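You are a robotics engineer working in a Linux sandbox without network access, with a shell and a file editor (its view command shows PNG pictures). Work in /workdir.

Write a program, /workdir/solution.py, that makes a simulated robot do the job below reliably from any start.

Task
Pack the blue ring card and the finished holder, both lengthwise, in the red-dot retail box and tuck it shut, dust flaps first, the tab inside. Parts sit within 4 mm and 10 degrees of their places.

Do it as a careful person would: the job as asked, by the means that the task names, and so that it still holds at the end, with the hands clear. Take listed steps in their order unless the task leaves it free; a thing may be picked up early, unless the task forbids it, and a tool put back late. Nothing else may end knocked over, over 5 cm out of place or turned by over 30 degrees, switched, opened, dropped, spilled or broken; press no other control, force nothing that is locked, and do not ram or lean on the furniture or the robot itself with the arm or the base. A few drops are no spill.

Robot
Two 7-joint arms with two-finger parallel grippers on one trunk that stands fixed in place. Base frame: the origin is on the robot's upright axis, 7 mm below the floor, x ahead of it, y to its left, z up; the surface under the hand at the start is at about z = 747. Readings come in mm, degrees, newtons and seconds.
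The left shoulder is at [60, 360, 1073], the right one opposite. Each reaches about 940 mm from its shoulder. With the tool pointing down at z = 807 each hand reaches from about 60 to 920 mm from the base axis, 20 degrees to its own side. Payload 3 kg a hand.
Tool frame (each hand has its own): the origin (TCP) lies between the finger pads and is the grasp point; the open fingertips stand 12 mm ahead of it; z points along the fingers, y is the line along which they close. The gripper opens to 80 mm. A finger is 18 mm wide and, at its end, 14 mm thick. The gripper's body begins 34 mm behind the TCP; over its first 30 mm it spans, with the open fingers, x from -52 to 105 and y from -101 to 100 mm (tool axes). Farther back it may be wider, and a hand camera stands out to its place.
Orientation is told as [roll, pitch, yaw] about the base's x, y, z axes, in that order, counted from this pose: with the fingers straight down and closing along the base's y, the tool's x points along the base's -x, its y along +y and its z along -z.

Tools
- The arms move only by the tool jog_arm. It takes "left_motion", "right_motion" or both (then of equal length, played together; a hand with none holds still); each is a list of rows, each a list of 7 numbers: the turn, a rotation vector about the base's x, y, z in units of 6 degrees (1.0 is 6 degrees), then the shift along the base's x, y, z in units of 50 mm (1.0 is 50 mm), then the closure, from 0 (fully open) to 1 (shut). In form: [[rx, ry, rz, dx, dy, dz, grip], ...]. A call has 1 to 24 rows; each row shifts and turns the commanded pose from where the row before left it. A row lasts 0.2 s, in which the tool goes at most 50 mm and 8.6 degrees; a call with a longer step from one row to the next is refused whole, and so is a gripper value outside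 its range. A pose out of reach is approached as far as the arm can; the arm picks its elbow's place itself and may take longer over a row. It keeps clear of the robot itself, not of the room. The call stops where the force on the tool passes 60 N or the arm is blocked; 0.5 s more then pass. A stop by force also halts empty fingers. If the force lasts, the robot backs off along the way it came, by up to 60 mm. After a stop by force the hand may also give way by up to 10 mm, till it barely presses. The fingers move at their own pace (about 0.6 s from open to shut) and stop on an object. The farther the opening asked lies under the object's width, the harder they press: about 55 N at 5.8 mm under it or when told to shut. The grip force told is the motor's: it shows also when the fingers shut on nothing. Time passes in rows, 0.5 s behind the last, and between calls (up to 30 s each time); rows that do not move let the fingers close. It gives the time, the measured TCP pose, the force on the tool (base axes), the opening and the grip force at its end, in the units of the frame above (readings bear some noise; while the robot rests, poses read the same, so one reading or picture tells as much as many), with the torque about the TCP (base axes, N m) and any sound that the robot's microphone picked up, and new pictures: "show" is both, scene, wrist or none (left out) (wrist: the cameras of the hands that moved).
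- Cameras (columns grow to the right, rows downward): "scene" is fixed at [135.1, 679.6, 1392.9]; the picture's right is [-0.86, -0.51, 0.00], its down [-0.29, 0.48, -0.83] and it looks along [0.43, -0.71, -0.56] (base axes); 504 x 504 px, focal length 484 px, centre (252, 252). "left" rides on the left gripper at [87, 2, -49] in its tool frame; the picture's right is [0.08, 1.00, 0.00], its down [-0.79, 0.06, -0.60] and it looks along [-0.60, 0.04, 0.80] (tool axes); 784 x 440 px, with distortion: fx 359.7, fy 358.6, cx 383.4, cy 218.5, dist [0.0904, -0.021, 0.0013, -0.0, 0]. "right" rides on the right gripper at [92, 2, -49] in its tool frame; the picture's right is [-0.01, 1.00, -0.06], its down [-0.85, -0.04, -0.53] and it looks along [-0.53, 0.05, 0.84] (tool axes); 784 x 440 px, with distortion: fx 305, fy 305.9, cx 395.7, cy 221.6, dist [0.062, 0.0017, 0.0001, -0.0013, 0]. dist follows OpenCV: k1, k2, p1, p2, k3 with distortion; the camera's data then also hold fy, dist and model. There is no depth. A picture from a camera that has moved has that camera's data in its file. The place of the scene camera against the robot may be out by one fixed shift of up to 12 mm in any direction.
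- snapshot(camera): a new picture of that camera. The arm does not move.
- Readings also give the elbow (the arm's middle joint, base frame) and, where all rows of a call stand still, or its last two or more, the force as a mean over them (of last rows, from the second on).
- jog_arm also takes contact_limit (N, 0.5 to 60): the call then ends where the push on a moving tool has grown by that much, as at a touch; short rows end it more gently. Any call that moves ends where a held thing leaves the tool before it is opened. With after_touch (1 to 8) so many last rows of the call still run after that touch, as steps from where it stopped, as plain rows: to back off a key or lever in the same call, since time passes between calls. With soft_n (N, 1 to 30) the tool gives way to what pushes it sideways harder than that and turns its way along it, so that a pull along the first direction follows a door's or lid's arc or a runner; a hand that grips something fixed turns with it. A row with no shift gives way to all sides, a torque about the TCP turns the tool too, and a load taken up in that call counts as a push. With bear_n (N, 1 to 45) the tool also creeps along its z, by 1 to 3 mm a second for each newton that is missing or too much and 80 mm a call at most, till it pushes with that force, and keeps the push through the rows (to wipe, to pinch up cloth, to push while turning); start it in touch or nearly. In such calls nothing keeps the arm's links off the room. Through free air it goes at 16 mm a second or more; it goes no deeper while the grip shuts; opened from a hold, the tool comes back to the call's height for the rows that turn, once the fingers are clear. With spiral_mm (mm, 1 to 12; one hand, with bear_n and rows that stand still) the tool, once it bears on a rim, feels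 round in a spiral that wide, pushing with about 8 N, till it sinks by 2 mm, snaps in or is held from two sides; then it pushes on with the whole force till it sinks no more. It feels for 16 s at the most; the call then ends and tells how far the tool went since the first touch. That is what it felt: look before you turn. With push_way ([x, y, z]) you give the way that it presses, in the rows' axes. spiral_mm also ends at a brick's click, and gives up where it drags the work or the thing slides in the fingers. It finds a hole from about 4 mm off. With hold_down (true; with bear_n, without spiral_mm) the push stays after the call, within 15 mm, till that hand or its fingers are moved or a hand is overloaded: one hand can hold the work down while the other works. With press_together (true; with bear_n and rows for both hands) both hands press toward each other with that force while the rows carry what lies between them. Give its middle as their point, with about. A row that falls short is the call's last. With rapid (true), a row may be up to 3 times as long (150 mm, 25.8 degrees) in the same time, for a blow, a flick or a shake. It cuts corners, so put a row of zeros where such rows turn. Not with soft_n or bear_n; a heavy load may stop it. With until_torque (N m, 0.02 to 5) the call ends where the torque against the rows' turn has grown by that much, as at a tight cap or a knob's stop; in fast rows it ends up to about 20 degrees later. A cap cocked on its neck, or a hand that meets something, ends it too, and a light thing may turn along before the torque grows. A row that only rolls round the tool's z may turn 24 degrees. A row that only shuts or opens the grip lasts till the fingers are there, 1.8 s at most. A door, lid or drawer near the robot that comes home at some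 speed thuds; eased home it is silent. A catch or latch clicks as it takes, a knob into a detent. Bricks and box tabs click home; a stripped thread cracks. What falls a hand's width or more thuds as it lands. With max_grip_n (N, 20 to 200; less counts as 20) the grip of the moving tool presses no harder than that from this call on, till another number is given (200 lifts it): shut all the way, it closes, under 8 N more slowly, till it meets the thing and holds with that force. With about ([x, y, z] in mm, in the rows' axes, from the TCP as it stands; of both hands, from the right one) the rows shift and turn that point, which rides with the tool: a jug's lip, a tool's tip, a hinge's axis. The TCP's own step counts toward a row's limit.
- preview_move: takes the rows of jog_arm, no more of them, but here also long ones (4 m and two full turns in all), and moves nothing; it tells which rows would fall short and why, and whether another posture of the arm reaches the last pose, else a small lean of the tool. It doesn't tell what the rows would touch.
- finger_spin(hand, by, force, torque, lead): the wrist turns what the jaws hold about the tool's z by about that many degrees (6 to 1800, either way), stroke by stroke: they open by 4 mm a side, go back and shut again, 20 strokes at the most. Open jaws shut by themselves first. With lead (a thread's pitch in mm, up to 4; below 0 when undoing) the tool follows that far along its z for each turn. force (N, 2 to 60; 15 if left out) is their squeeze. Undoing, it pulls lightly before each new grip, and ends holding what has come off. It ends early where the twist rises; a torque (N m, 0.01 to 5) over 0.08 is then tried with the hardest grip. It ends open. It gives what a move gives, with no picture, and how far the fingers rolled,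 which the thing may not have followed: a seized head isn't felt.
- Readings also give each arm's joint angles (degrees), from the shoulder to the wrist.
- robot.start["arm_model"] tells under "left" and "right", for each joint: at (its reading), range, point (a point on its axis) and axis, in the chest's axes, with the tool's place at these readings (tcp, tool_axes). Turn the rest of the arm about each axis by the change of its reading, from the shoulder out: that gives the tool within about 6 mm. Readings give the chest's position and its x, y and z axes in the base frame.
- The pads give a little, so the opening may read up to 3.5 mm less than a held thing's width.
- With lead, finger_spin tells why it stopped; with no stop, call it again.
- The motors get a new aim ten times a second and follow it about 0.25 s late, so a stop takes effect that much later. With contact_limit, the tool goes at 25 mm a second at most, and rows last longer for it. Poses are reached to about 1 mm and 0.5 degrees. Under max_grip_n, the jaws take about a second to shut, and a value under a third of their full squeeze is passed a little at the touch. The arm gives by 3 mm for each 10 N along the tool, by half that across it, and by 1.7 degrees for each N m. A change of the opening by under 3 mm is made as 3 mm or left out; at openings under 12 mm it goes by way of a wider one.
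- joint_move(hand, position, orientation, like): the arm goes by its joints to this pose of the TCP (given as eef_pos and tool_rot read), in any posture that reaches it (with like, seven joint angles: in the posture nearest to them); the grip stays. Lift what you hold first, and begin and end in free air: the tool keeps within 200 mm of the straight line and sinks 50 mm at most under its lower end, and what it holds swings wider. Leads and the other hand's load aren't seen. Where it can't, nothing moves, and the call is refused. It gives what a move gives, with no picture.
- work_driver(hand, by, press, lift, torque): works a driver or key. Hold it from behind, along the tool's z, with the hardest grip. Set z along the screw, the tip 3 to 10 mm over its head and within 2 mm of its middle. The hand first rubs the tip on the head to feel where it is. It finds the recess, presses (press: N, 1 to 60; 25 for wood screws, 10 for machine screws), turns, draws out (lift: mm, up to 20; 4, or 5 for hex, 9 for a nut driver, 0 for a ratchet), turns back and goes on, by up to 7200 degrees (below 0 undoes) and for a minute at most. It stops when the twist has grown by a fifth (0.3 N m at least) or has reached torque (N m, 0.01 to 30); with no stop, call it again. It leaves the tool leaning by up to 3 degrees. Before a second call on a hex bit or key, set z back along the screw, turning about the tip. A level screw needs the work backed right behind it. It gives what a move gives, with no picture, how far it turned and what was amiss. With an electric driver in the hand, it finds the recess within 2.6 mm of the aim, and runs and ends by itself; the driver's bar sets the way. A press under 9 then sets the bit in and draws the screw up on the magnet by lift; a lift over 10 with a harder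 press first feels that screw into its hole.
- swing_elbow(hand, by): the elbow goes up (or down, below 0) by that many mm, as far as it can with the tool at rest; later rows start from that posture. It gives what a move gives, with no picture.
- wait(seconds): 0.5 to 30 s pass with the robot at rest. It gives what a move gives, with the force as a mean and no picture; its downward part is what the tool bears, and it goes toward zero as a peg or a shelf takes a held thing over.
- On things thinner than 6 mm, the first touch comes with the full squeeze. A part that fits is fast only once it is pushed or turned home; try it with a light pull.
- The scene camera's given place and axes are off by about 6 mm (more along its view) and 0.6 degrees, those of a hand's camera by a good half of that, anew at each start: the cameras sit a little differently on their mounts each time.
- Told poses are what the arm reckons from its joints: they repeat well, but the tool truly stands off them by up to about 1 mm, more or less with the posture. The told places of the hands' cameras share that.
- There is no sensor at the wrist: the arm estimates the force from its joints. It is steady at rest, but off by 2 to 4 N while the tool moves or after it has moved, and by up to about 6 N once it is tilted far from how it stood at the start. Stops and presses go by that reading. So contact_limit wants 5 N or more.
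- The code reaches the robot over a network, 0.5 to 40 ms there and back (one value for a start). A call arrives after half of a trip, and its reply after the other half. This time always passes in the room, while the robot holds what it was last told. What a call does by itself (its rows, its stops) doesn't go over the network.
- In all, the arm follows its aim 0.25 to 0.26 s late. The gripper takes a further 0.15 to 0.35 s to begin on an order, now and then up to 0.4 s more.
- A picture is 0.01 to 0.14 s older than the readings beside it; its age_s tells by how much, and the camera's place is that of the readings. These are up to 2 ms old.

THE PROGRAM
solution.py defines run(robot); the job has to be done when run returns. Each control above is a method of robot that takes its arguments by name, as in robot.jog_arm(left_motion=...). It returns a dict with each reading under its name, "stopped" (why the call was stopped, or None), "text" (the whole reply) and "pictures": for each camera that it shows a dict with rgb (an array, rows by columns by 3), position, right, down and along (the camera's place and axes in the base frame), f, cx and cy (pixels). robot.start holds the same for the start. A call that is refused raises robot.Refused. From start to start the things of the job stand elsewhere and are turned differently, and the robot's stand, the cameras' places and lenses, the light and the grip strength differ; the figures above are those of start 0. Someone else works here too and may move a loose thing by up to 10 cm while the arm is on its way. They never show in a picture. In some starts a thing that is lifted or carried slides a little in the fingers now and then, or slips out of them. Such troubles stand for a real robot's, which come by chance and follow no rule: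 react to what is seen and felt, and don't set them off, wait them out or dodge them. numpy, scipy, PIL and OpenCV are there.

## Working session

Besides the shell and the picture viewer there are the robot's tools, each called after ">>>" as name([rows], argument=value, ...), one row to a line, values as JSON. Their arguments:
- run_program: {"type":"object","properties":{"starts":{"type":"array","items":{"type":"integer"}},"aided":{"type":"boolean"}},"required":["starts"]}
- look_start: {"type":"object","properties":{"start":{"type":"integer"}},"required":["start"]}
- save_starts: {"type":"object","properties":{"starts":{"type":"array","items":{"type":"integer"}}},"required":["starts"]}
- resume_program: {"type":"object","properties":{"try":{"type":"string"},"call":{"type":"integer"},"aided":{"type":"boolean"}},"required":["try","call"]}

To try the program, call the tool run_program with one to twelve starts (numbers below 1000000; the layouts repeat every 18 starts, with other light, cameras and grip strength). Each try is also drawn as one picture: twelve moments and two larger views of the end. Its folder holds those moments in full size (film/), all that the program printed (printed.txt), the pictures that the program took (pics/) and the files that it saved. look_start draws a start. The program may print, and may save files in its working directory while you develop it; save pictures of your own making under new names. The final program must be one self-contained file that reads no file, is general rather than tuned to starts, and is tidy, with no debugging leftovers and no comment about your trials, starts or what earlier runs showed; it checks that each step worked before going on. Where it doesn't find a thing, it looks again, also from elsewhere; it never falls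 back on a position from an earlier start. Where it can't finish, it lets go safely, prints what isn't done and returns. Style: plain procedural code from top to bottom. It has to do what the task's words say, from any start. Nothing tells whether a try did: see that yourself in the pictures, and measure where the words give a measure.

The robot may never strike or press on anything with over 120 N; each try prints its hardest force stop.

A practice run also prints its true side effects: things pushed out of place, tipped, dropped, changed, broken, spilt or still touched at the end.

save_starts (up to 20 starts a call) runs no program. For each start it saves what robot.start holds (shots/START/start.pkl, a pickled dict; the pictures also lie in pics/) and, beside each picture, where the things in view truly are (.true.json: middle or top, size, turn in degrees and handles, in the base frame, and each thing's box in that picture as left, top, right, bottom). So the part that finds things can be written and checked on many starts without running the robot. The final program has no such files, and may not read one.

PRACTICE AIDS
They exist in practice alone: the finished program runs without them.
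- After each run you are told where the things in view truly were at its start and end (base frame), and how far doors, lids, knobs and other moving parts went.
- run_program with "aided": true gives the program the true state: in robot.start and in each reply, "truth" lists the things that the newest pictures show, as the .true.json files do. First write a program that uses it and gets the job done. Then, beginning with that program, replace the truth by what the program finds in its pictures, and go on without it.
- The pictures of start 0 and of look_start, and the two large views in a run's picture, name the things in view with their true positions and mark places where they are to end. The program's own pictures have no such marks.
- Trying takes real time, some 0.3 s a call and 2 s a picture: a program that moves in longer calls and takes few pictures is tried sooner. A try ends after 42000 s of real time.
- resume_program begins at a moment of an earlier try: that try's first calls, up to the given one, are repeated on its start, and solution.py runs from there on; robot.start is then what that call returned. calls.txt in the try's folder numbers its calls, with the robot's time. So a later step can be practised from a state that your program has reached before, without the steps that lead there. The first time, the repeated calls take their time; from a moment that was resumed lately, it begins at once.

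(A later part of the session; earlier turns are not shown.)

```bash
cd /workdir && cat src/c_fit.py src/e_find.py; cat dev/wrap.py
```

```text
# ------------------------------------------------------------------ vision

def project(view, points):
    local = (points - view.origin) @ view.axes
    depth = np.maximum(local[..., 2], 1.0)
    x, y = np.clip(local[..., 0] / depth, -2, 2), np.clip(local[..., 1] / depth, -2, 2)
    k1, k2, p1, p2, k3 = view.dist
    r2 = np.minimum(x * x + y * y, 2.5)
    gain = 1 + r2 * (k1 + r2 * (k2 + r2 * k3))
    u = x * gain + 2 * p1 * x * y + p2 * (r2 + 2 * x * x)
    v = y * gain + 2 * p2 * x * y + p1 * (r2 + 2 * y * y)
    return np.stack([u, v], -1) * np.diag(view.lens)[:2] + view.lens[:2, 2]


def sight_line(view, pixel):
    ray = view.axes @ [*cv2.undistortPoints(np.array(pixel, float), view.lens, view.dist).ravel(), 1]
    return ray / np.linalg.norm(ray)


def sample(image, pixels):
    """Image values at a 2-D array of pixels; NaN outside the picture."""
    return cv2.remap(image, pixels.astype(np.float32), None, cv2.INTER_LINEAR,
                     borderMode=cv2.BORDER_CONSTANT, borderValue=(np.nan,) * 3)


def colours_at(view, frame, points):
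    """The colours seen at a 2-D array of nominal points in a frame."""
    return sample(view.levels[1], project(view, frame.origin + frame.scale * np.array(points) @ frame.axes.T))


def make_view(picture):
    rgb = picture["rgb"].astype(np.float32)
    rgb /= rgb.mean()
    lens = np.array([[picture["f"], 0, picture["cx"]],
                     [0, picture.get("fy", picture["f"]), picture["cy"]], [0, 0, 1.0]])
    return View(np.array(picture["position"], float),
                np.column_stack([picture[key] for key in ("right", "down", "along")]),
                lens, np.array(picture.get("dist", np.zeros(5)), float), rgb,
                {blur: cv2.GaussianBlur(rgb, (0, 0), 0.8 * blur) for blur in (1, 2, 4)})


def blank_fingers(view, tool, gap):
    for side in (1, -1):
        corners = [at(tool, x, side * (gap / 2 + y), z) for x in (-11, 11)
                   for y, z in ((-2, 14), (17, 14), (-2, -9), (30, -30))]
        hull = cv2.convexHull(project(view, np.array(corners)).astype(np.int32))
        for image in view.levels.values():
            cv2.fillConvexPoly(image, hull, (np.nan,) * 3)


def contrasts(view, model, origins, matrices, blur):
    """The contrast across each edge in each pose; NaN where it can't be seen."""
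    start, end, normal, colour = np.transpose(model, (1, 0, 2))
    placed = np.stack([start, end])[:, None] @ matrices.transpose(0, 2, 1) + origins[:, None]
    sight = view.origin - placed[0]
    facing = ((normal @ matrices.transpose(0, 2, 1)) * sight).sum(-1) / np.linalg.norm(sight, axis=-1)
    a, b = project(view, placed)
    across = (b - a)[..., ::-1] * [1, -1]
    across *= blur / (np.linalg.norm(across, axis=-1, keepdims=True) + 1e-6)
    image = view.levels[blur]
    spots = [a + share * (b - a) for share in (0.1, 0.3, 0.5, 0.7, 0.9)]
    step = np.mean([sample(image, p + across) - sample(image, p - across) for p in spots], 0)
    contrast = np.where(colour.any(1), (step * colour).sum(-1), 0.5 * np.abs(step).mean(-1))
    return np.where(np.median(facing, 0) > 0.08, contrast, np.nan)


def support_of(views, model, frame):
    """1 where all the visible edges of a model are sharp, 0 where none is."""
    found = np.hstack([contrasts(view, np.array(model, float), frame.origin[None],
                                 frame.scale * frame.axes[None], 1) for view in views])
    return np.nansum(np.tanh(found / 0.08)) / max(np.isfinite(found).sum(), len(model) / 4)


def fit(views, model, guess, shift=(0, 0, 0), tilt=(0, 0, 0), grow=0.0, blurs=(4, 2, 1), seeds=600):
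    """Fit a model within these ranges (mm and degrees, in its own axes) of a guess.

    A cloud of poses is drawn again and again round its best members.
    Gives the best frame and its support.
    """
    model, ranges = np.array(model, float), np.array([*shift, *tilt, grow], float)
    rng = np.random.default_rng(0)

    def poses(cloud):
        change = np.clip(cloud, -1, 1) * ranges
        axes = guess.axes @ Rotation.from_rotvec(change[:, 3:6], degrees=True).as_matrix()
        return guess.origin + change[:, :3] @ guess.axes.T, axes, guess.scale * (1 + change[:, 6])

    def evidence(cloud, blur):
        origins, axes, scales = poses(cloud)
        return np.hstack([contrasts(v, model, origins, axes * scales[:, None, None], blur) for v in views])

    cloud = rng.uniform(-1, 1, (seeds, 7))
    for blur in blurs:
        for _ in range(16 if blur == blurs[-1] else 6):
            votes = np.arcsinh(evidence(cloud, blur) / 0.05)
            usual = np.nansum(votes, 0) / np.maximum(np.isfinite(votes).sum(0), 1)
            scores = np.where(np.isfinite(votes), votes, usual).sum(1)
            best = cloud[np.argsort(-scores)[:30]]
            a, b, c = best[rng.integers(0, 30, (3, 120))]
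            cloud = np.vstack([best, np.clip(a + 0.7 * (b - c), -1, 1)])
    frame = Frame(*(values[0] for values in poses(best[:1])))
    return frame, support_of(views, model, frame)


def red_rays(view):
    """Sight lines to the small red spots of a picture."""
    red, green, blue = np.moveaxis(view.levels[1], 2, 0)
    mask = (red > 1.5 * green) & (red > 1.25 * blue) & (red > 0.35)
    _, _, stats, centres = cv2.connectedComponentsWithStats(mask.astype(np.uint8))
    return [(view.origin, sight_line(view, centre))
            for area, centre in zip(stats[1:, cv2.CC_STAT_AREA], centres[1:]) if 5 < area < 1500]


def red_points(views):
    """Places where sight lines to red spots from two pictures meet."""
    points = []
    for (a, u), (b, v) in combinations([ray for view in views for ray in red_rays(view)], 2):
        reach = np.linalg.lstsq(np.column_stack([u, -v]), b - a, rcond=None)[0]
        p, q = a + reach[0] * u, b + reach[1] * v
        if 100 < reach.min() and reach.max() < 800 and np.linalg.norm(p - q) < 6:
            points.append((p + q) / 2)
    places = []
    while points and len(places) < 5:
        near = np.linalg.norm(np.array(points) - np.array(points)[:, None], axis=2) < 15
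        group = near[near.sum(1).argmax()]
        places.append(np.median(np.array(points)[group], 0))
        points = list(np.array(points)[~group])
    return places


def likely_lines(views, box, height, colour):
    """Frames on the best straight streaks of a colour at about one height round the box."""
    x, y = np.mgrid[-320:200:2.0, -440:440:2.0]
    level = np.stack([x, y, np.full_like(x, height)], -1)
    maps = np.array([[colours_at(view, box, level + z * Z) for view in views] for z in (-6, 0, 6)]) @ colour
    shared = np.nan_to_num(np.fmin.reduce(maps, 1)).max(0)
    shared = cv2.morphologyEx(shared, cv2.MORPH_TOPHAT, np.ones((21, 21)))
    shared[np.isfinite(maps[1]).sum(0) < 2] = 0
    corners = np.mgrid[-15:42:2j, -87:87:2j, height:30:2j].reshape(3, -1).T
    for view in views:
        eye = within(box, view.origin) / box.scale
        shadow = eye + (corners - eye) * (height - eye[2]) / (corners - eye)[:, 2:]
        cv2.fillConvexPoly(shared, cv2.convexHull(((shadow - level[0, 0])[:, 1::-1] / 2).astype(np.int32)), 0)
    u, v = np.mgrid[-70:71:2.0, -70:71:2.0]
    headings, answers = np.arange(-90, 90, 4), []
    for angle in np.radians(headings):
        across = (u * np.cos(angle) + v * np.sin(angle)) / 5
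        ridge = (1 - across ** 2) * np.exp(-across ** 2 / 2) * (np.hypot(u, v) < 70)
        answers.append(cv2.filter2D(shared, -1, ridge))
    strength, lines = np.max(answers, 0), []
    for _ in range(4):
        cell = np.unravel_index(strength.argmax(), x.shape)
        angle = headings[np.argmax([answer[cell] for answer in answers])]
        lines.append(subframe(box, *level[cell], turn(Z, angle)))
        strength[np.hypot(x - x[cell], y - y[cell]) < 50] = 0
    return lines


# ---------------------------------------------------------- finding things

def landmarks(shots):
    """Sight lines in the tool frame to spots that several pictures share; zero where one is unseen."""
    sift = cv2.SIFT_create(1500, contrastThreshold=0.015, enable_precise_upscale=True)
    features = [sift.detectAndCompute(picture["rgb"], None) for picture, _, _ in shots]
    rays = np.zeros((len(shots), len(features[0][0]), 3))
    for seen, (spots, looks), (picture, pose, _) in zip(rays, features, shots):
        if min(len(seen), len(spots)) < 2:
            continue
        view = relative(pose, make_view(picture))
        for best, second in cv2.BFMatcher().knnMatch(features[0][1], looks, k=2):
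            if best.distance < 0.75 * second.distance:
                seen[best.queryIdx] = sight_line(view, spots[best.trainIdx].pt)
    on_fingers = np.linalg.norm(rays[1:] - rays[0], axis=2) < 0.01
    rays[1:][on_fingers] = 0
    return rays[:, rays.any(2).sum(0) > 3]


def solve_mount(shots):
    """The correction to a camera's told place that makes its sight lines meet; None if they don't."""
    rays = landmarks(shots)
    tools = np.array([pose.axes for _, pose, _ in shots])
    eyes = np.array([picture["position"] for picture, _, _ in shots])

    def misses(change, weights):
        origins = (eyes + tools @ change[:3])[:, None]
        lines = rays @ (tools @ turn(change[3:], 1)).transpose(0, 2, 1)
        far, near = np.cross(lines, lines[0]), np.cross(lines, origins[0] - origins)
        nearness = -(weights * far * near).sum((0, 2)) / ((weights * near ** 2).sum((0, 2)) + 1e-9)
        return far + near * np.clip(nearness, 1 / 1000, 1 / 100)[:, None]

    change, seen = np.zeros(6), rays.any(2, keepdims=True)
    weights = 1.0 * seen
    for tolerance in np.geomspace(0.12, 0.003, 20):
        weights = seen / (1 + (misses(change, weights) ** 2).sum(2, keepdims=True) / tolerance ** 2) ** 2
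        errors = np.array([(misses(change + nudge, weights) * np.sqrt(weights)).ravel()
                           for nudge in 0.01 * np.eye(7, 6)])
        change -= 0.01 * np.linalg.lstsq((errors[:6] - errors[6]).T, errors[6], rcond=None)[0]
    if ((weights > 0.25).sum((1, 2)) < 8).sum() > 2 or np.linalg.norm(change) > 25:
        return None
    eye, axes = within(shots[0][1], eyes[0]), turn(change[3:], 1)
    return Frame(eye + change[:3] - axes @ eye, axes, 1.0)


def calibrate(rig, hand):
    """Find how the camera truly sits on the hand, by shifting it and turning it about itself."""
    picture = rig.robot.start["pictures"][hand]
    camera = relative(tool(rig.robot.start, hand), make_view(picture))
    camera = Frame(camera.origin, camera.axes, 1.0)
    steps = [((0, 0, 0), X, 0), ((80, 0, 0), Y, -10), ((-80, 0, 0), Y, 10), ((0, -60, 0), X, 0),
             ((0, 0, -70), X, 0)]
    steps += [((0, 0, 0), axis, way * angle) for axis, angle in ((Y, 33), (Z, 45), (X, 20)) for way in (1, -1)]
    for x, y in ((-45, 30), (10, -10), (-70, 90)):
        eye = carried(tool_pose(BENCH, x, y * SIDE[hand], 160, 0, -4), camera)
        poses = [carried(subframe(eye, *shift, turn(axis, angle)), relative(camera, HERE))
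                 for shift, axis, angle in steps]
        rig.mount[hand] = solve_mount(photograph(rig, hand, poses, gap=80))
        if rig.mount[hand] is not None:
            return
    raise Trouble(f"the {hand} camera could not be calibrated")


def find_box(rig):
    """Search the bench with both hands for a red-dotted box on the green pallet, which gives the scale."""
    for x, y in ((0, 0), (-80, 60), (90, -60), (0, 170), (0, -170)):
        middle = subframe(BENCH, x, y, 0)
        for hand in SIDE:
            park(rig, hand, middle)
        views = [view for hand in SIDE for view in look(rig, hand, survey_poses(hand, middle))]
        for dot in red_points(views):
            box, _ = fit(views, BOX, Frame(dot - 0.97 * DOT_PLACE, np.eye(3), 0.97),
                         shift=(25, 12, 6), tilt=(0, 0, 20), grow=0.1, seeds=3000)
            pallet, support = fit(views, PALLET, subframe(box, -40, 0, -125),
                                  shift=(8, 8, 10), tilt=(0, 0, 3), grow=0.06, seeds=1500)
            if support > 0.55:
                return box._replace(scale=pallet.scale)
    raise Trouble("the red-dot box was not found")


def measure_box(rig, hand, box):
    """The box as this hand sees it from close by, and the views."""
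    for _ in range(3):
        views = look_across(rig, hand, box, (-90, 0, 45))
        found, support = fit(views, BOX, box, shift=(8, 8, 8), tilt=(0, 0, 2.5), seeds=2500)
        if support > 0.45:
            return found, views
        box = find_box(rig)
    raise Trouble("the box could not be measured")


def fit_standing(views, part, guess, reach):
    """Fit a part that stands on its edge, either way round."""
    return max((fit(views, part.model, subframe(guess, 0, 0, 0, turn(Z, way)),
                    shift=(reach, 2 * reach, 4), tilt=(3.5, 0, reach), seeds=2500) for way in (0, 180)),
               key=lambda result: result[1])


def measure_standing(rig, part, guess, box):
    """Look along a standing part from close by; None if it isn't there."""
    side = SIDE[part.hand]
    level = Frame(guess.origin, turn(Z, (heading(guess) + 90 - 30 * side) % 180 - 90 + 30 * side), 1.0)
    height = box.origin[2] + 65 - guess.origin[2]
    views = look(rig, part.hand, [tool_pose(level, x, 10 * side, height, -90 * side) for x in (-70, 0, 70)])
    found, support = fit_standing(views, part, guess, 6)
    return found if support > 0.6 else None


def find_part(rig, part, box):
    """Search from several places for a standing part."""
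    for x, y in ((30, 0), (0, 90), (150, 40), (50, -110)):
        views = look(rig, part.hand, survey_poses(part.hand, subframe(box, x, y * SIDE[part.hand], -70)))
        guesses = [fit_standing(views, part, subframe(line, 0, 0, -part.rise), 12)
                   for line in likely_lines(views, box, part.top, part.colour)]
        for guess, support in sorted(guesses, key=lambda result: -result[1])[:2]:
            found = support > 0.35 and measure_standing(rig, part, guess, box)
            if found:
                return found
    raise Trouble(f"the {part.name} was not found standing")


def card_in_box(view, box):
    """Where the card's blue top edge lies across the box; None if it isn't inside."""
    across = np.arange(-12, 12, 0.5)
    colours = colours_at(view, box, [[(x, y, CARD_TOP) for y in range(-45, 46, 5)] for x in across])
    red, _, blue = np.nansum(colours, 1).T + 1e-6
    red *= np.percentile(blue / red, 15)
    excess = np.convolve(blue - red, np.hanning(15) / 7, "same")
    best = excess.argmax()
    return across[best] * box.scale if excess[best] > 0.24 * red[best] else None


def holder_in_box(view, box):
    """Where the holder lies along the box, by the dark notch at its hinge; None if it isn't seen inside."""
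    x, y = np.mgrid[-10:4.0, 5:52.0]
    shade = colours_at(view, box, np.stack([x, y, np.full_like(x, -78)], -1)) @ BRIGHT
    notch = cv2.morphologyEx(cv2.GaussianBlur(shade, (0, 0), 0.8), cv2.MORPH_BLACKHAT, np.ones((1, 15)))
    notch[np.abs(y - 28.3) > 12] = 0
    return (y.flat[notch.argmax()] - 28.3) * box.scale if notch.max() > 0.33 * shade.mean() else None


def is_packed(rig, part, box, view):
    """Whether the part shows in the box, in this view or from a little to either side."""
    place_in = card_in_box if part is RING_CARD else holder_in_box
    return (place_in(view, box) is not None
            or any(place_in(other, box) is not None for other in look_across(rig, part.hand, box, (-8, 8))))


def tilt_about_hinge(views, model, hinge, first, last, play):
    """The angle of a leaf from shut, searched between first and last."""
    guess = subframe(hinge, 0, 0, 0, turn(Y, (first + last) / 2 - 90))
    leaf, support = fit(views, model, guess, shift=play, tilt=(0, (last - first) / 2, 0),
                        blurs=(1,), seeds=3000)
    x, _, z = leaf.axes[:, 2] @ hinge.axes
    return leaf, np.degrees(np.arctan2(z, -x)), support


def find_tab(rig, box):
    """The tab's tip in the box frame; None unless the lid stands more or less upright."""
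    views = look_across(rig, "left", box, (-70, 0, 45))
    leaf, _, _ = tilt_about_hinge(views, TAB_TIP, subframe(box, *HINGE), 40, 120, (0, 0, 2.5))
    if min(support_of([view], TAB_TIP, leaf) for view in views) < 0.55:
        return None
    return within(box, subframe(leaf, 0, 0, 33.7).origin)


def lid_angle(rig, box):
    """How far a lid with its tab inside stands open; None if the tab is out."""
    views = look_across(rig, "left", box, (-70, 35))
    _, angle, support = tilt_about_hinge(views, LID, subframe(box, *HINGE), -5, 40, (2.5, 0, 2.5))
    return angle if support > 0.6 and angle < 37 else None




# ===================== practice wrapper: logging only =====================
import pickle, sys, time
np.set_printoptions(precision=1,suppress=True,linewidth=200)
_S=dict(T={},views=[],calls=0)
def _log(*a):
    with open('log.txt','a') as f: print(*a,file=f)
def _truth(r):
    t=r.get('truth')
    if isinstance(t,dict): t=t.get('things',t)
    if t: _S['T'].update({x['name']:x for x in t})
def _tbox():
    T=_S['T']; b=T['red-dot retail box']; l=T['red-dot retail box lid']; ax=l['axis']; s=T['packing pallet']['size'][0]/620
    A=turn(Z,0.5*(np.degrees(np.arctan2(-ax[0],ax[1]))+b['yaw']+90))
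    return Frame(0.5*(np.array(b['centre'])+[0,0,62.5*s]+np.array(l['pivot'])-s*A@[11.8,0,0.5]),A,s)
def _state():
    T=_S['T']
    try: f=_tbox()
    except KeyError: return ''
    b=T['red-dot retail box']; out=f"box t{b['tilt']}"
    for n in('ring card','finished holder'):
        if n in T:
            d=(np.array(T[n]['centre'])-b['centre'])@f.axes; t=T[n]
            out+=f" | {n.split()[1]} {d[0]:.1f},{d[1]:.1f},{d[2]:.0f} t{t['tilt']} y{(t['yaw']-b['yaw']+180)%360-180:.0f} h{t['foot_top_z'][1]-t['foot_top_z'][0]-(100 if 'card' in n else 56)*f.scale:.0f}"
    g=lambda n:T.get('red-dot retail box '+n,{}).get('now',-1)
    return out+f" | L{g('left dust flap'):.0f} R{g('right dust flap'):.0f} lid {g('lid'):.0f} tab {g('tuck tab'):.0f}"
def _stack(): 
    f=sys._getframe(2); n=[]
    while f and f.f_code.co_name!='_run0':
        if f.f_code.co_name[0] not in '_<' and f.f_code.co_name not in('look','photograph','run','look_across','move','travel','settle','run_path'): n.append(f.f_code.co_name)
        f=f.f_back
    return n or ["run"]
class _Robot:
    def __init__(s,r): s.r=r; s.start=r.start; s.Refused=r.Refused; _truth(r.start)
    def jog_arm(s,**k):
        r=s.r.jog_arm(**k); _truth(r); _S['calls']+=1; h='left' if 'left_motion' in k else 'right'; _S['r']=r
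        with open('trace.txt','a') as f: print(_S['calls'],r['t'],(_stack()+['run'])[0],h[0],np.array(r[h+'_eef_pos']),np.array(r[h+'_tool_rot']),r[h+'_finger_gap'],np.array(r[h+'_contact_force']),_state(),r.get('heard',''),r['stopped'] or '','#',*[np.round(r[g+k]).astype(int) for g in('left','right') for k in('_elbow','_joint angles')],file=f)
        if 'out of reach' in r['text']: _log('REACH',_S['calls'],_stack()[:2],[v for a,v in r.items() if 'reach' in a])
        if r['stopped']: _log('STOPPED',_S['calls'],r['stopped'])
        return {a:b for a,b in r.items() if a!='truth'}
    def swing_elbow(s,**k):
        r=s.r.swing_elbow(**k); _S['calls']+=1; _log('SWING',_S['calls'],_stack()[:2],_S['r'][k['hand']+'_elbow'],r[k['hand']+'_elbow']); _S['r']=r; return r
    def snapshot(s,camera):
        r=s.r.snapshot(camera=camera); _truth(r); _S['calls']+=1; c=dict(r['pictures'][camera]); rgb=c.pop('rgb')
        _stack()[0]!='calibrate' and _S['views'].append(dict(tag=_stack()[0],call=_S['calls'],hand=camera,cam=c,rgb=rgb,truth=dict(_S['T']),**{k:v for k,v in _S['r'].items() if k.endswith(('eef_pos','tool_rot','finger_gap'))}))
        return r
_fit=fit
def fit(views,model,guess,*a,**k):
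    t=time.process_time(); f,q=_fit(views,model,guess,*a,**k); n=_stack(); e=''
    name=[a for a,b in globals().items() if b is model and a.isupper()]
    try:
        b=_tbox(); r=relative(b,f)
        if n[0]!='mount_by_fingers': e=f"{r.origin} {Rotation.from_matrix(r.axes).as_euler('xyz',degrees=True)} s{100*(f.scale/b.scale-1):.1f}"
    except KeyError: pass
    _log(' ',_S['calls'],'<'.join(n[:2]),*name,f'{q:.2f}',e or f"{f.origin} {Rotation.from_matrix(f.axes).as_euler('xyz',degrees=True)} {f.scale:.3f}",f'{time.process_time()-t:.1f}s')
    return f,q
def _wrap(n):
    g=globals()[n]
    def _w(*a,**k):
        if isinstance(a[0],SimpleNamespace): _S['rig']=a[0]
        r=g(*a,**k); _log(_S['calls'],n,r if isinstance(r,(bool,np.bool_)) else np.round(r,1) if isinstance(r,(float,np.ndarray)) else '-' if r is None else '',_state()); return r
    globals()[n]=_w
for _n in('calibrate','bend_lid_back','pick','measure_held','lower_into_box','card_in_box','holder_in_box','drag_card_back','fold_flap','steady_box','press_lid','release_box','stand_lid_up','lid_angle','let_go'): _wrap(_n)
_run0=run
def _vary(robot): pass
def run(robot):
    _vary(robot)
    try: _run0(_Robot(robot))
    finally:
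        for v in _S['views']: v['mount']=tuple(_S['rig'].mount.get(v['hand']) or HERE) if 'rig' in _S else tuple(HERE)
        pickle.dump(_S['views'],open('views.pkl','wb'))
```

```bash
cd /workdir && for d in runs/035_*; do echo "== $d"; grep -E "STOPPED|REACH|SWING" $d/log.txt | cut -c1-260 | head -12; done
```

```text
== runs/035_start30
REACH 198 ['lower_into_box', 'pack'] ['row 5 (row 5: the arm would meet the other arm; short by 5.0 mm and 0.0 degrees)']
REACH 204 ['lower_into_box', 'pack'] ['row 3 (row 3: the arm would meet the other arm; short by 4.0 mm and 0.0 degrees)']
REACH 210 ['lower_into_box', 'pack'] ['row 4 (row 4: the arm would meet the other arm; short by 4.0 mm and 0.0 degrees)']
REACH 270 ['lower_into_box', 'pack'] ['row 5 (row 5: the arm would meet the other arm; short by 5.0 mm and 0.0 degrees)']
REACH 276 ['lower_into_box', 'pack'] ['row 4 (row 4: the arm would meet the other arm; short by 5.0 mm and 0.0 degrees)']
REACH 282 ['lower_into_box', 'pack'] ['row 3 (row 3: the arm would meet the other arm; short by 5.0 mm and 0.0 degrees)']
REACH 333 ['lower_into_box', 'pack'] ['row 3 (row 3: the arm would meet the other arm; short by 4.0 mm and 0.0 degrees)']
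REACH 339 ['lower_into_box', 'pack'] ['row 4 (row 4: the arm would meet the other arm; short by 4.0 mm and 0.0 degrees)']
REACH 345 ['lower_into_box', 'pack'] ['row 3 (row 3: the arm would meet the other arm; short by 4.0 mm and 0.0 degrees)']
== runs/035_start32
SWING 194 ['lift_elbow', 'measure_held'] [65.1, 104.9, 1276.8] [146.0, 258.1, 1371.0]
REACH 199 ['lower_into_box', 'pack'] ['row 3 (row 3: the arm would meet the other arm; short by 4.0 mm and 0.0 degrees)']
REACH 205 ['lower_into_box', 'pack'] ['row 3 (row 3: the arm would meet the other arm; short by 5.0 mm and 0.0 degrees)']
REACH 211 ['lower_into_box', 'pack'] ['row 2 (row 2: the arm would meet the other arm; short by 4.0 mm and 0.0 degrees)']
REACH 212 ['pack'] ["row 23 (row 23: the arm would meet the robot's body; short by 9.0 mm and 0.0 degrees)"]
== runs/035_start33
REACH 198 ['lower_into_box', 'pack'] ['row 9 (row 9: the arm would meet the other arm; short by 5.0 mm and 0.0 degrees)']
REACH 204 ['lower_into_box', 'pack'] ['row 10 (row 10: the arm would meet the other arm; short by 5.0 mm and 0.0 degrees)']
REACH 210 ['lower_into_box', 'pack'] ['row 10 (row 10: the arm would meet the other arm; short by 5.0 mm and 0.0 degrees)']
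== runs/035_start39
== runs/035_start40
== runs/035_start41
== runs/035_start42
== runs/035_start43
== runs/035_start44
REACH 226 ['fold_flap'] ['row 3 (row 3: the arm is stretched; short by 4.0 mm and 0.0 degrees)']
== runs/035_start45
== runs/035_start46
== runs/035_start47
```

```bash
cd /workdir && for s in 30 32 33; do echo "== $s"; awk '$1>=190 && $1<=200' runs/035_start$s/trace.txt | sed -e 's/box t.*#/#/' | cut -c1-250; done; awk '$1>=190 && $1<=200' runs/035_start40/trace.txt | sed -e 's/box t.*#/#/' | cut -c1-250; ls runs/035_start30/film
```

```text
== 30
190 229.9 pick l [359.  209.  795.5] [  0.1   0.  -18. ] 30.1 [-1.3  0.2 -2.4] # [ 169  302 1375] [ 29   8  -2 166   2   6   8] [ -16 -442 1380] [ 30 -32 -24 153 -15  58 -35]
191 232.1 pick l [359.1 208.7 795.5] [  0.1   0.  -18. ] 5.1 [-0.7  0.6 -2.1] # [ 169  302 1375] [ 29   8  -2 166   2   6   8] [ -16 -442 1380] [ 30 -32 -24 153 -15  58 -35]
192 233.2 lower_into_box l [359.1 208.6 835.8] [  0.1   0.1 -17.9] 5.1 [-0.1  1.  -0.6] # [ 121  330 1392] [ 29  -3  -3 168  -1  15   9] [ -16 -442 1380] [ 30 -32 -24 153 -15  58 -35]
193 238.2 bring_over_box l [485.2 -22.2 959.9] [ 0.1  1.3 92.1] 5.1 [-0.7  3.1  0.9] # [ 110  199 1352] [ 97  21 -58 120  25  50 117] [ -16 -442 1380] [ 29 -32 -24 153 -15  58 -35]
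194 240.7 measure_held r [ 325.1 -108.4 1025.8] [  0.  -21.2  37.1] 55.8 [-0.2 -1.8 -1.3] # [ 111  199 1352] [ 97  21 -58 120  25  50 117] [ -48 -449 1368] [ 41 -40   3 170  -1  29   8]
195 242.8 measure_held r [ 325.3 -108.5 1025.8] [  0.  -21.2  37.1] 79.8 [ 0.3 -2.  -1.7] # [ 111  199 1352] [ 97  21 -58 120  25  50 117] [ -48 -449 1368] [ 42 -40   3 170  -1  29   8]
197 243.8 lower_into_box l [485.5 -21.1 952. ] [ 0.1  1.3 92.1] 5.1 [-0.6  2.8 -0.7] # [ 111  195 1350] [ 96  22 -57 121  26  49 116] [ -48 -449 1368] [ 42 -40   3 170  -1  29   8]
198 245.7 lower_into_box l [485.1 -21.3 932.2] [-0.1  1.6 92.1] 5.1 [-0.4  1.9 -2.2] # [ 125  199 1349] [ 89  21 -48 122  23  45 118] [ -48 -449 1368] [ 42 -40   3 170  -1  29   8]
199 247.2 bring_over_box l [485.2 -21.8 960.3] [ 0.   1.5 92.1] 5.1 [ 0.7  2.3 -1.8] # [ 112  202 1354] [ 96  20 -57 121  24  49 118] [ -48 -449 1368] [ 41 -40   3 170  -1  29   8]
200 248.5 measure_held r [ 325.2 -108.5 1025.7] [  0.  -21.2  37.1] 79.8 [ 0.  -1.4 -0.9] # [ 112  202 1354] [ 96  20 -57 121  24  49 118] [ -48 -449 1368] [ 42 -40   3 170  -1  29   8]
== 32
190 234.6 pick l [385.3 298.9 798.3] [ -0.1   0.1 -26.1] 30.0 [-0.3 -0.5  2.6] # [ 173  327 1377] [ 23   7 -10 167  10   7 -23] [  73 -417 1394] [ 51 -19 -34 140 -13  56 -30]
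191 236.5 pick l [384.9 298.5 798.2] [  0.2  -0.1 -26.2] 4.8 [-1.5 -0.7  3. ] # [ 173  326 1377] [ 24   7 -10 167   9   6 -22] [  73 -417 1394] [ 51 -19 -34 140 -13  56 -30]
192 237.6 lower_into_box l [384.7 298.6 838. ] [  0.2   0.  -26.2] 4.8 [-1.6  0.   1.8] # [ 122  356 1394] [ 26  -4 -16 168  -5  15 -12] [  73 -417 1394] [ 51 -19 -34 140 -13  56 -30]
193 244.5 bring_over_box l [529.4  70.3 962.5] [-0.1  1.1 95.1] 4.8 [0.4 2.3 2.3] # [  65  105 1277] [-72 -48  95 121  56  66  90] [  73 -417 1394] [ 51 -19 -34 140 -13  56 -30]
195 248.9 measure_held r [ 374.7  -22.2 1028.4] [ -0.2 -21.   40.5] 55.7 [-1.4 -1.   1.3] # [ 146  258 1371] [-104  -12  135  125   12   47  118] [  56 -393 1398] [ 57 -20 -10 153 -13  26  17]
196 251.0 measure_held r [ 374.8  -22.3 1028.4] [ -0.1 -21.   40.5] 79.8 [-1.4 -1.1  1.3] # [ 146  257 1371] [-104  -12  135  125   12   47  118] [  56 -393 1398] [ 57 -20 -10 153 -13  26  17]
198 252.1 lower_into_box l [528.5  70.7 955. ] [-0.1  1.5 95.1] 4.8 [-2.7  0.4  0.6] # [ 147  255 1370] [-104  -12  135  126   14   45  117] [  56 -393 1398] [ 57 -20 -10 153 -13  26  17]
199 253.2 lower_into_box l [528.7  70.6 944.8] [-0.1  1.5 95.1] 4.8 [-1.8 -0.4  1.6] # [ 145  240 1365] [-100  -15  131  126   18   44  114] [  56 -393 1398] [ 57 -20 -10 153 -13  26  17]
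200 254.9 bring_over_box l [528.3  71.6 962. ] [ 0.3  1.7 95.1] 4.8 [-1.4  1.5  1.3] # [ 137  244 1369] [-94 -14 125 126  18  47 114] [  56 -393 1398] [ 57 -20 -10 153 -13  26  17]
== 33
190 233.7 pick l [376.1 195.6 806.3] [  0.   -0.1 -90.7] 30.0 [ 0.3 -0.7  0.9] # [ 131  244 1370] [-95 -12 132 161  40  14 -92] [ -52 -426 1373] [ 23 -38 -12 158  -8  60 -31]
191 235.1 pick l [376.2 195.6 806.4] [  0.   -0.1 -90.7] 4.9 [ 0.9 -0.7  1.1] # [ 131  244 1370] [-95 -12 132 161  40  14 -92] [ -52 -426 1372] [ 23 -38 -12 158  -8  60 -31]
192 236.3 lower_into_box l [375.7 195.9 847.1] [  0.1   0.  -90.7] 4.9 [ 0.5  0.8 -1. ] # [ 137  362 1390] [-88   6 110 164 -18  19 -51] [ -52 -426 1373] [ 23 -38 -12 158  -8  60 -31]
193 239.6 bring_over_box l [464.3  10.1 967.1] [  0.   -4.7 -91. ] 4.9 [ 1.4 -0.3 -0.7] # [ 117  263 1379] [-82  -8 122 130  16  43 -62] [ -52 -426 1373] [ 23 -38 -12 158  -8  60 -31]
194 242.1 measure_held r [ 301.2  -67.3 1033.9] [  0.1 -20.7  33.6] 55.9 [1.4 0.2 0.1] # [ 117  263 1380] [-82  -8 122 130  15  43 -62] [ -65 -419 1369] [ 36 -38  18 166   9  32  12]
195 244.2 measure_held r [ 301.1  -67.2 1033.8] [  0.1 -21.   33.7] 79.8 [ 0.1 -0.6  0.8] # [ 117  263 1380] [-82  -8 122 130  15  43 -62] [ -65 -419 1369] [ 36 -39  19 166   9  32  12]
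197 245.3 lower_into_box l [464.3  10.5 958.9] [  0.   -4.6 -91. ] 4.9 [-0.2  0.5  0.6] # [ 117  255 1377] [-83 -10 122 130  17  43 -63] [ -65 -419 1369] [ 36 -39  19 166   9  32  12]
198 248.4 lower_into_box l [464.3  10.3 920.9] [  0.   -4.6 -91. ] 4.9 [ 1.9  0.1 -0.6] # [ 141  251 1370] [-109  -11  149  132   15   37  -62] [ -65 -419 1369] [ 36 -38  19 166   9  32  12]
199 250.1 bring_over_box l [464.7  11.  967.3] [  0.   -4.6 -91. ] 4.9 [1.  0.5 0.4] # [ 128  276 1381] [-98  -6 138 130  11  43 -59] [ -65 -419 1369] [ 36 -38  19 166   9  32  12]
200 251.4 measure_held r [ 301.4  -67.  1033.8] [  0.1 -21.   33.7] 79.8 [ 1.1 -0.1 -0.3] # [ 128  276 1381] [-98  -6 138 130  11  43 -59] [ -65 -419 1369] [ 36 -38  19 166   9  32  12]
191 236.7 measure_standing l [467.7  86.7 946. ] [ 0.1 -0.1 -8.1] 56.2 [ 1.4 -1.4 -0.6] # [ 133  312 1388] [ 30   1   4 138   0  41  26] [  11 -397 1394] [ 10 -23 -20 144  -9  58 -48]
192 237.4 measure_standing l [467.7  87.  946. ] [ 0.2 -0.1 -8.2] 56.2 [ 1.1 -1.2 -0.7] # [ 133  312 1388] [ 30   1   4 138   0  41  26] [  11 -397 1394] [ 10 -23 -20 144  -9  58 -48]
194 238.8 measure_standing l [477.4 156.4 945.9] [ 0.1 -0.1 -8.2] 56.2 [-1.  -2.1  0.9] # [ 119  331 1393] [ 26  -3   0 143   0  40  18] [  11 -397 1394] [ 10 -23 -20 144  -9  58 -48]
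195 239.5 measure_standing l [477.5 156.1 946. ] [ 0.2 -0.1 -8.2] 56.2 [-0.9 -2.1  1.2] # [ 119  331 1393] [ 26  -3   0 143   0  40  18] [  11 -397 1394] [ 10 -23 -20 144  -9  58 -48]
197 245.4 pick l [441.3  94.  946.5] [  0.1  -0.1 179.1] 56.2 [ 0.2 -0.1 -1.5] # [ 114  322 1393] [  34   -3    1  143    0   40 -146] [  11 -397 1394] [ 10 -23 -20 144  -9  58 -48]
198 246.7 pick l [439.7  90.8 845.5] [  0.1  -0.2 171.9] 56.2 [-0.1 -1.5  0.8] # [ 174  274 1367] [  39   11   -4  144    2   25 -154] [  11 -397 1394] [ 10 -24 -20 144  -9  57 -48]
199 248.0 pick l [439.7  91.  845.8] [  0.1  -0.1 171.9] 56.2 [-0.3 -1.5  0.7] # [ 173  275 1367] [  39   11   -4  144    2   25 -154] [  11 -397 1394] [ 10 -23 -20 144  -9  57 -48]
200 250.1 pick l [439.8  91.  845.8] [  0.1  -0.1 171.9] 30.0 [-0.2 -1.5  0.7] # [ 173  275 1367] [  39   11   -4  144    2   25 -154] [  11 -397 1394] [ 10 -23 -20 144  -9  57 -48]
00_0s.png
01_24s.png
02_50s.png
03_75s.png
04_101s.png
05_131s.png
06_160s.png
07_199s.png
08_251s.png
09_316s.png
10_392s.png
11_462s.png
```

```bash
cd /workdir && cat dev/land.py; for r in 024 026 031 032 033 034; do python dev/land.py $r 2>/dev/null; done
```

```text
import sys,glob,re
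exec(open('/workdir/dev/lab.py').read()); np.set_printoptions(precision=1)
for d in sorted(sum([glob.glob('/workdir/runs/'+a+'_*') for a in sys.argv[1:]],[])):
    L=open(d+'/trace.txt').read().split('\n'); out=d[-11:].replace('start','')
    for h,n in(('r','card'),('l','holder')):
        R=[l for l in L if f' lower_into_box {h} ' in l]
        g=lambda l:re.sub(r' y-?\d+','',re.search(n+r' ([^|]*)',l).group(1))
        if len(R)>3: out+=f" {n[0]}: {g(R[-3])}> {g(R[-1])}> {g(L[-2])}|"
    print(out)
024_30 c: 7.0,-1.3,46 t0 h0 > 6.0,-1.2,-10 t0 h0 > 6.0,-1.2,-10 t0 h0 | h: -3.0,1.1,126 t90 h11 > -3.0,0.1,126 t90 h11 > -85.9,187.9,-37 t91 h9 |
024_31 c: 5.9,-2.3,45 t1 h2 > 5.9,-2.3,-9 t0 h1 > 5.9,-2.3,-9 t0 h1 |
024_32 c: 6.8,-2.6,46 t0 h0 > 6.8,-2.6,-9 t0 h0 > -0.2,-3.0,-10 t7 h0 | h: -1.3,-2.9,58 t90 h12 > -2.3,-3.8,-34 t91 h8 > -5.2,-2.6,-34 t93 h8 |
024_33 c: 6.1,-2.9,45 t0 h1 > 6.0,-1.9,-9 t0 h-0 > 7.1,-1.8,-9 t0 h-0 | h: -1.0,-2.0,56 t89 h13 > -1.9,-3.0,-31 t91 h7 > -0.9,-3.0,-32 t90 h7 |
024_35 c: 6.0,-0.6,45 t0 h-0 > 6.0,-0.6,-9 t1 h1 > 6.0,-0.5,-9 t0 h1 |
024_36 c: 6.0,-1.0,47 t0 h1 > 6.0,-1.0,-9 t0 h1 > 6.0,-1.0,-9 t0 h1 | h: -2.0,-1.0,59 t90 h12 > -2.0,-1.0,-33 t91 h8 > -2.0,-1.0,-33 t91 h8 |
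/026_0 c: 7.0,0.0,47 t0 h1 > 8.0,0.0,-9 t0 h1 > 8.0,-0.0,-9 t0 h1 | h: 0.0,1.0,57 t90 h12 > 0.0,0.0,-33 t91 h8 > 0.0,0.0,-33 t91 h8 |
/026_1 c: 7.2,-2.4,46 t0 h-0 > 6.2,-2.5,-9 t0 h-0 > 7.1,-1.4,-9 t0 h-0 | h: -0.1,1.0,55 t90 h11 > 0.1,-1.0,-32 t91 h8 > 0.1,-1.0,-32 t91 h8 |
026_10 c: 7.0,-0.4,47 t0 h-0 > 7.0,-0.4,-10 t0 h-0 > 7.0,-0.4,-10 t0 h-0 | h: 1.0,0.9,56 t90 h11 > 1.0,-0.1,-33 t91 h8 > 1.0,-0.1,-33 t91 h8 |
026_11 c: 6.0,-1.0,46 t0 h-0 > 6.0,-1.0,-9 t0 h-0 > 7.0,-1.1,-9 t0 h-0 | h: 1.0,1.0,56 t90 h13 > 0.0,0.0,-32 t91 h7 > 0.0,0.0,-32 t91 h7 |
/026_2 c: 7.0,-0.8,47 t0 h0 > 8.0,-0.7,-9 t0 h0 > 8.0,-0.7,-9 t0 h0 | h: -0.0,1.0,58 t90 h12 > -0.8,-7.0,-34 t91 h8 > -0.8,-7.0,-34 t91 h8 |
/026_3 c: 7.9,-1.4,46 t0 h0 > 7.0,-0.3,-9 t0 h-1 > 7.0,-0.4,-9 t0 h-1 | h: 1.0,1.0,55 t90 h13 > 0.0,1.0,-32 t91 h7 > 0.1,1.0,-32 t91 h7 |
/026_4 c: 6.0,0.5,46 t0 h0 > 5.8,2.5,-9 t0 h0 > 6.8,2.6,-9 t0 h0 | h: -1.2,1.9,58 t89 h13 > -1.0,-0.1,-34 t91 h8 > 0.0,0.0,-34 t91 h8 |
/026_5 c: 6.0,-1.0,46 t0 h2 > 6.0,-2.0,-9 t0 h-0 > 5.0,-2.1,-9 t0 h-0 | h: 0.0,1.0,68 t90 h8 > 0.0,0.0,-32 t91 h7 > -1.0,0.0,-32 t91 h7 |
/026_6 c: 7.0,-0.5,45 t0 h0 > 7.1,0.5,-9 t0 h0 > 8.0,0.5,-9 t0 h0 | h: 1.1,0.9,56 t90 h12 > -0.1,-1.0,-33 t91 h8 > 1.0,-0.1,-33 t91 h8 |
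/026_7 c: 6.0,0.2,45 t0 h0 > 6.0,0.2,-9 t0 h-1 > 7.0,0.1,-9 t0 h-1 | h: -1.0,1.0,56 t90 h12 > -1.0,1.0,-32 t91 h7 > -1.0,1.0,-32 t90 h7 |
/026_8 c: 8.2,-1.2,46 t0 h0 > 8.2,-1.2,-9 t0 h0 > 9.1,-1.2,-9 t0 h0 | h: 0.8,2.1,58 t90 h12 > 0.9,1.1,-33 t91 h7 > 1.7,3.2,-33 t90 h7 |
/026_9 c: 7.0,0.0,45 t0 h1 > 6.0,0.0,-9 t1 h-0 > 7.0,1.0,-9 t0 h-0 | h: -1.0,2.0,57 t90 h11 > -1.0,2.0,-32 t91 h7 > -2.0,3.0,-32 t91 h7 |
031_12 c: 7.0,-0.3,46 t0 h0 > 7.0,-1.3,-10 t0 h0 > 7.0,-1.3,-10 t0 h0 | h: 0.1,2.0,56 t90 h12 > 0.0,1.0,-34 t91 h9 > 0.0,1.0,-34 t91 h9 |
031_13 c: 5.9,-1.3,44 t0 h1 > -0.1,-1.0,-10 t9 h-0 > 0.0,0.0,-10 t10 h-0 | h: -1.1,-1.9,56 t90 h12 > -3.1,-1.8,-33 t100 h8 > -3.1,-1.8,-33 t100 h8 |
031_14 c: 7.1,0.4,46 t0 h-1 > 7.1,0.4,-9 t0 h0 > 8.1,0.3,-9 t0 h0 | h: 0.2,2.0,59 t91 h5 > 0.4,5.0,-34 t91 h8 > 0.4,5.0,-34 t91 h8 |
031_15 c: 6.0,0.1,41 t0 h-0 > 5.0,-0.9,-9 t3 h-0 > 0.0,-1.0,-9 t10 h-1 | h: -3.0,0.9,55 t90 h12 > -3.0,0.9,-31 t91 h7 > -5.0,0.9,-31 t96 h7 |
031_16 c: 7.0,0.7,46 t0 h0 > 7.0,0.7,-9 t0 h0 > -1.0,0.1,-9 t9 h-1 | h: 1.1,2.0,56 t90 h14 > 0.0,0.0,-32 t90 h8 > -3.0,0.2,-32 t99 h8 |
031_17 c: 5.9,-1.6,45 t0 h1 > 6.9,-1.7,-9 t0 h1 > 7.0,-0.8,-9 t0 h1 | h: -0.9,1.1,56 t90 h12 > -0.9,1.1,-32 t91 h8 > 0.1,1.0,-32 t91 h8 |
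031_18 c: 7.0,0.0,47 t0 h1 > 7.0,-1.0,-9 t0 h1 > 7.0,-1.0,-9 t0 h1 | h: -0.0,1.0,58 t90 h14 > -4.0,1.0,-33 t98 h8 > -4.0,1.0,-33 t98 h8 |
031_19 c: 7.2,-1.3,45 t0 h-0 > 6.2,-1.4,-9 t0 h-0 > 7.1,-0.4,-9 t0 h-0 | h: 1.1,-0.9,54 t90 h18 > 1.2,-1.9,-32 t90 h8 > 2.1,-0.8,-32 t90 h8 |
031_20 c: 6.0,0.2,46 t0 h0 > 6.0,0.2,-9 t0 h0 > 6.0,-0.8,-9 t0 h0 | h: -1.0,1.0,59 t90 h12 > -1.0,1.0,-34 t91 h8 > -1.0,-0.0,-34 t91 h8 |
031_21 c: 7.0,-1.3,45 t0 h1 > 7.0,-1.3,-9 t0 h-1 > 7.0,-0.3,-9 t0 h-1 | h: 0.1,2.0,56 t90 h12 > 0.1,2.0,-32 t91 h7 > 0.1,3.0,-32 t91 h7 |
031_22 c: 7.0,0.6,46 t0 h1 > 7.0,0.6,-9 t0 h0 > 8.0,0.7,-9 t0 h0 | h: 0.8,2.1,59 t90 h12 > -0.1,1.0,-34 t91 h8 > -0.1,1.0,-34 t91 h8 |
031_25 c: 6.0,0.2,45 t0 h0 > 7.0,0.2,-9 t0 h-1 > 8.0,0.3,-9 t0 h-1 | h: 1.0,1.0,56 t90 h12 > -4.0,0.9,-32 t100 h7 > -4.0,0.9,-32 t100 h7 |
032_13 c: 5.9,-1.3,45 t0 h-0 > 4.9,-1.3,-9 t0 h1 > 6.0,-0.3,-9 t0 h1 | h: -2.0,0.1,54 t90 h14 > -2.0,-0.9,-33 t91 h8 > -1.0,0.1,-33 t91 h8 |
032_14 c: 6.1,0.5,46 t0 h0 > 5.8,-2.5,-9 t0 h0 > 5.8,-2.5,-9 t0 h0 | h: -0.8,2.1,126 t90 h11 > -0.6,4.1,126 t90 h11 > -88.6,189.6,-37 t91 h8 |
032_15 c: 7.0,0.1,45 t0 h-0 > 7.0,0.1,-9 t0 h-0 > 8.0,0.1,-9 t0 h-0 | h: -2.0,1.0,55 t89 h11 > -3.0,-0.1,-31 t91 h7 > -2.0,1.0,-32 t90 h7 |
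032_16 c: 7.0,-0.3,46 t0 h0 > 8.0,-0.3,-9 t1 h0 > 6.0,-0.3,-9 t0 h0 | h: 0.1,2.0,55 t90 h12 > 0.0,1.0,-32 t90 h8 > 0.1,2.0,-32 t90 h8 |
032_18 c: 8.0,0.0,46 t0 h2 > -3.0,2.0,-9 t5 h1 > -1.0,2.0,-9 t6 h1 | h: 0.0,0.0,64 t90 h8 > -6.0,-3.0,-33 t91 h8 > -6.0,-3.0,-33 t91 h8 |
032_23 c: 6.0,-0.0,45 t0 h-0 > 5.0,-0.0,-9 t1 h-0 > 7.0,-0.1,-9 t0 h-0 | h: -1.0,1.0,66 t90 h10 > -2.0,0.0,-32 t91 h7 > -1.0,1.0,-32 t91 h7 |
032_24 c: 7.9,-1.6,46 t0 h0 > 8.0,-0.6,-9 t0 h0 > 7.9,-1.5,-9 t0 h0 | h: -0.9,2.1,54 t90 h10 > -0.9,1.1,-33 t91 h8 > -0.9,2.1,-33 t90 h8 |
032_25 c: 6.0,-0.9,45 t0 h0 > 5.0,-0.9,-9 t1 h-1 > 7.0,-0.9,-9 t0 h-1 | h: -2.0,1.0,54 t90 h12 > -3.0,0.9,-32 t91 h7 > -3.0,0.9,-32 t91 h7 |
032_26 c: 7.2,-1.3,42 t0 h0 > 6.1,-0.4,-9 t0 h0 > 8.0,0.8,-9 t0 h0 | h: -0.1,1.0,56 t90 h11 > 0.0,0.0,-33 t90 h7 > -0.1,1.0,-33 t90 h7 |
032_27 c: 7.0,-1.0,45 t0 h-0 > 7.0,0.0,-9 t1 h-0 > 7.0,-0.0,-9 t0 h-0 | h: -1.0,1.0,53 t90 h14 > -1.0,0.0,-32 t91 h7 > -2.0,0.0,-32 t91 h7 |
032_28 c: 7.0,-0.4,47 t0 h2 > -1.0,0.1,-10 t9 h-0 > 7.0,0.6,-10 t0 h-0 | h: -3.0,0.2,55 t90 h11 > -3.0,0.2,-33 t91 h8 > -3.0,0.2,-33 t91 h8 |
032_29 c: 7.0,-1.1,45 t0 h1 > 6.0,-0.1,-9 t0 h-0 > 7.0,-1.1,-9 t0 h-0 | h: -2.0,0.0,54 t90 h11 > -1.0,1.0,-32 t91 h7 > -2.0,1.0,-32 t91 h7 |
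033_14 c: 6.1,0.5,45 t0 h0 > 6.0,-0.5,-9 t0 h0 > 7.0,-0.6,-9 t0 h0 | h: -1.9,1.2,55 t90 h13 > -1.9,1.2,-34 t91 h8 > -0.9,1.1,-34 t91 h8 |
033_18 c: 7.0,0.0,47 t0 h1 > 7.0,0.0,-9 t0 h1 > 7.0,-0.0,-9 t0 h1 | h: -1.0,1.0,56 t90 h12 > -1.0,0.0,-33 t91 h8 > -1.0,0.0,-33 t91 h8 |
033_28 c: 6.0,-0.3,41 t0 h2 > 6.0,-0.3,-10 t0 h-0 > 7.0,-0.4,-10 t0 h-0 | h: -1.0,-0.9,54 t89 h12 > -2.1,-1.9,-33 t91 h8 > -1.0,-0.9,-33 t91 h8 |
033_30 c: 7.0,0.7,46 t0 h0 > 7.0,0.7,-10 t0 h0 > 7.0,0.7,-10 t0 h0 | h: 0.1,2.0,55 t90 h11 > -0.9,2.0,-34 t91 h9 > -0.9,2.0,-34 t91 h9 |
033_31 c: 5.9,-2.3,45 t0 h-0 > 4.9,-2.3,-9 t1 h1 > 6.9,-2.4,-9 t0 h1 | h: -1.9,1.1,53 t90 h11 > -3.1,-1.8,-33 t91 h8 > -2.1,-0.9,-33 t91 h8 |
033_32 c: 5.0,-0.4,132 t0 h1 > 4.0,-0.4,-9 t3 h0 > 6.1,0.5,-9 t0 h0 | h: -1.1,-0.9,54 t90 h12 > -4.2,-1.6,-34 t97 h8 > -4.2,-1.6,-34 t97 h8 |
033_33 c: 6.0,0.1,45 t1 h1 > 6.0,0.1,-9 t0 h-0 > -1.0,-0.0,-9 t10 h-1 | h: -1.0,-0.0,54 t90 h12 > -4.0,-0.1,-31 t98 h7 > -4.0,-0.1,-31 t98 h7 |
033_34 c: 7.0,-1.3,41 t0 h0 > 7.0,-1.3,-9 t0 h0 > 7.0,-0.4,-9 t0 h0 | h: -1.0,1.0,54 t90 h11 > -2.0,0.1,-32 t91 h8 > -1.9,1.1,-32 t91 h8 |
033_35 c: 6.0,-0.6,44 t0 h1 > 5.9,-1.6,-9 t0 h1 > 7.0,-0.8,-9 t0 h1 | h: -0.8,2.1,55 t90 h11 > -1.9,1.2,-32 t91 h8 > -0.8,2.1,-32 t91 h8 |
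033_36 c: 7.0,-0.0,47 t0 h1 > 7.0,-1.0,-9 t0 h1 > 8.0,-1.1,-9 t0 h1 | h: -1.0,0.0,56 t90 h13 > -1.0,-1.0,-33 t91 h8 > -1.0,-1.0,-33 t91 h8 |
033_37 c: 6.0,0.5,45 t0 h-0 > 5.9,1.5,-9 t0 h-0 > 6.9,1.6,-9 t0 h-0 | h: -2.1,0.8,53 t90 h12 > -3.1,0.7,-32 t91 h8 > -2.1,0.8,-32 t91 h8 |
033_38 c: 7.0,-0.8,47 t0 h0 > 6.0,-0.8,-9 t0 h0 > 9.0,-0.7,-9 t0 h0 | h: -1.0,1.0,57 t90 h11 > -2.0,0.9,-34 t91 h8 > 0.9,2.0,-34 t90 h8 |
```

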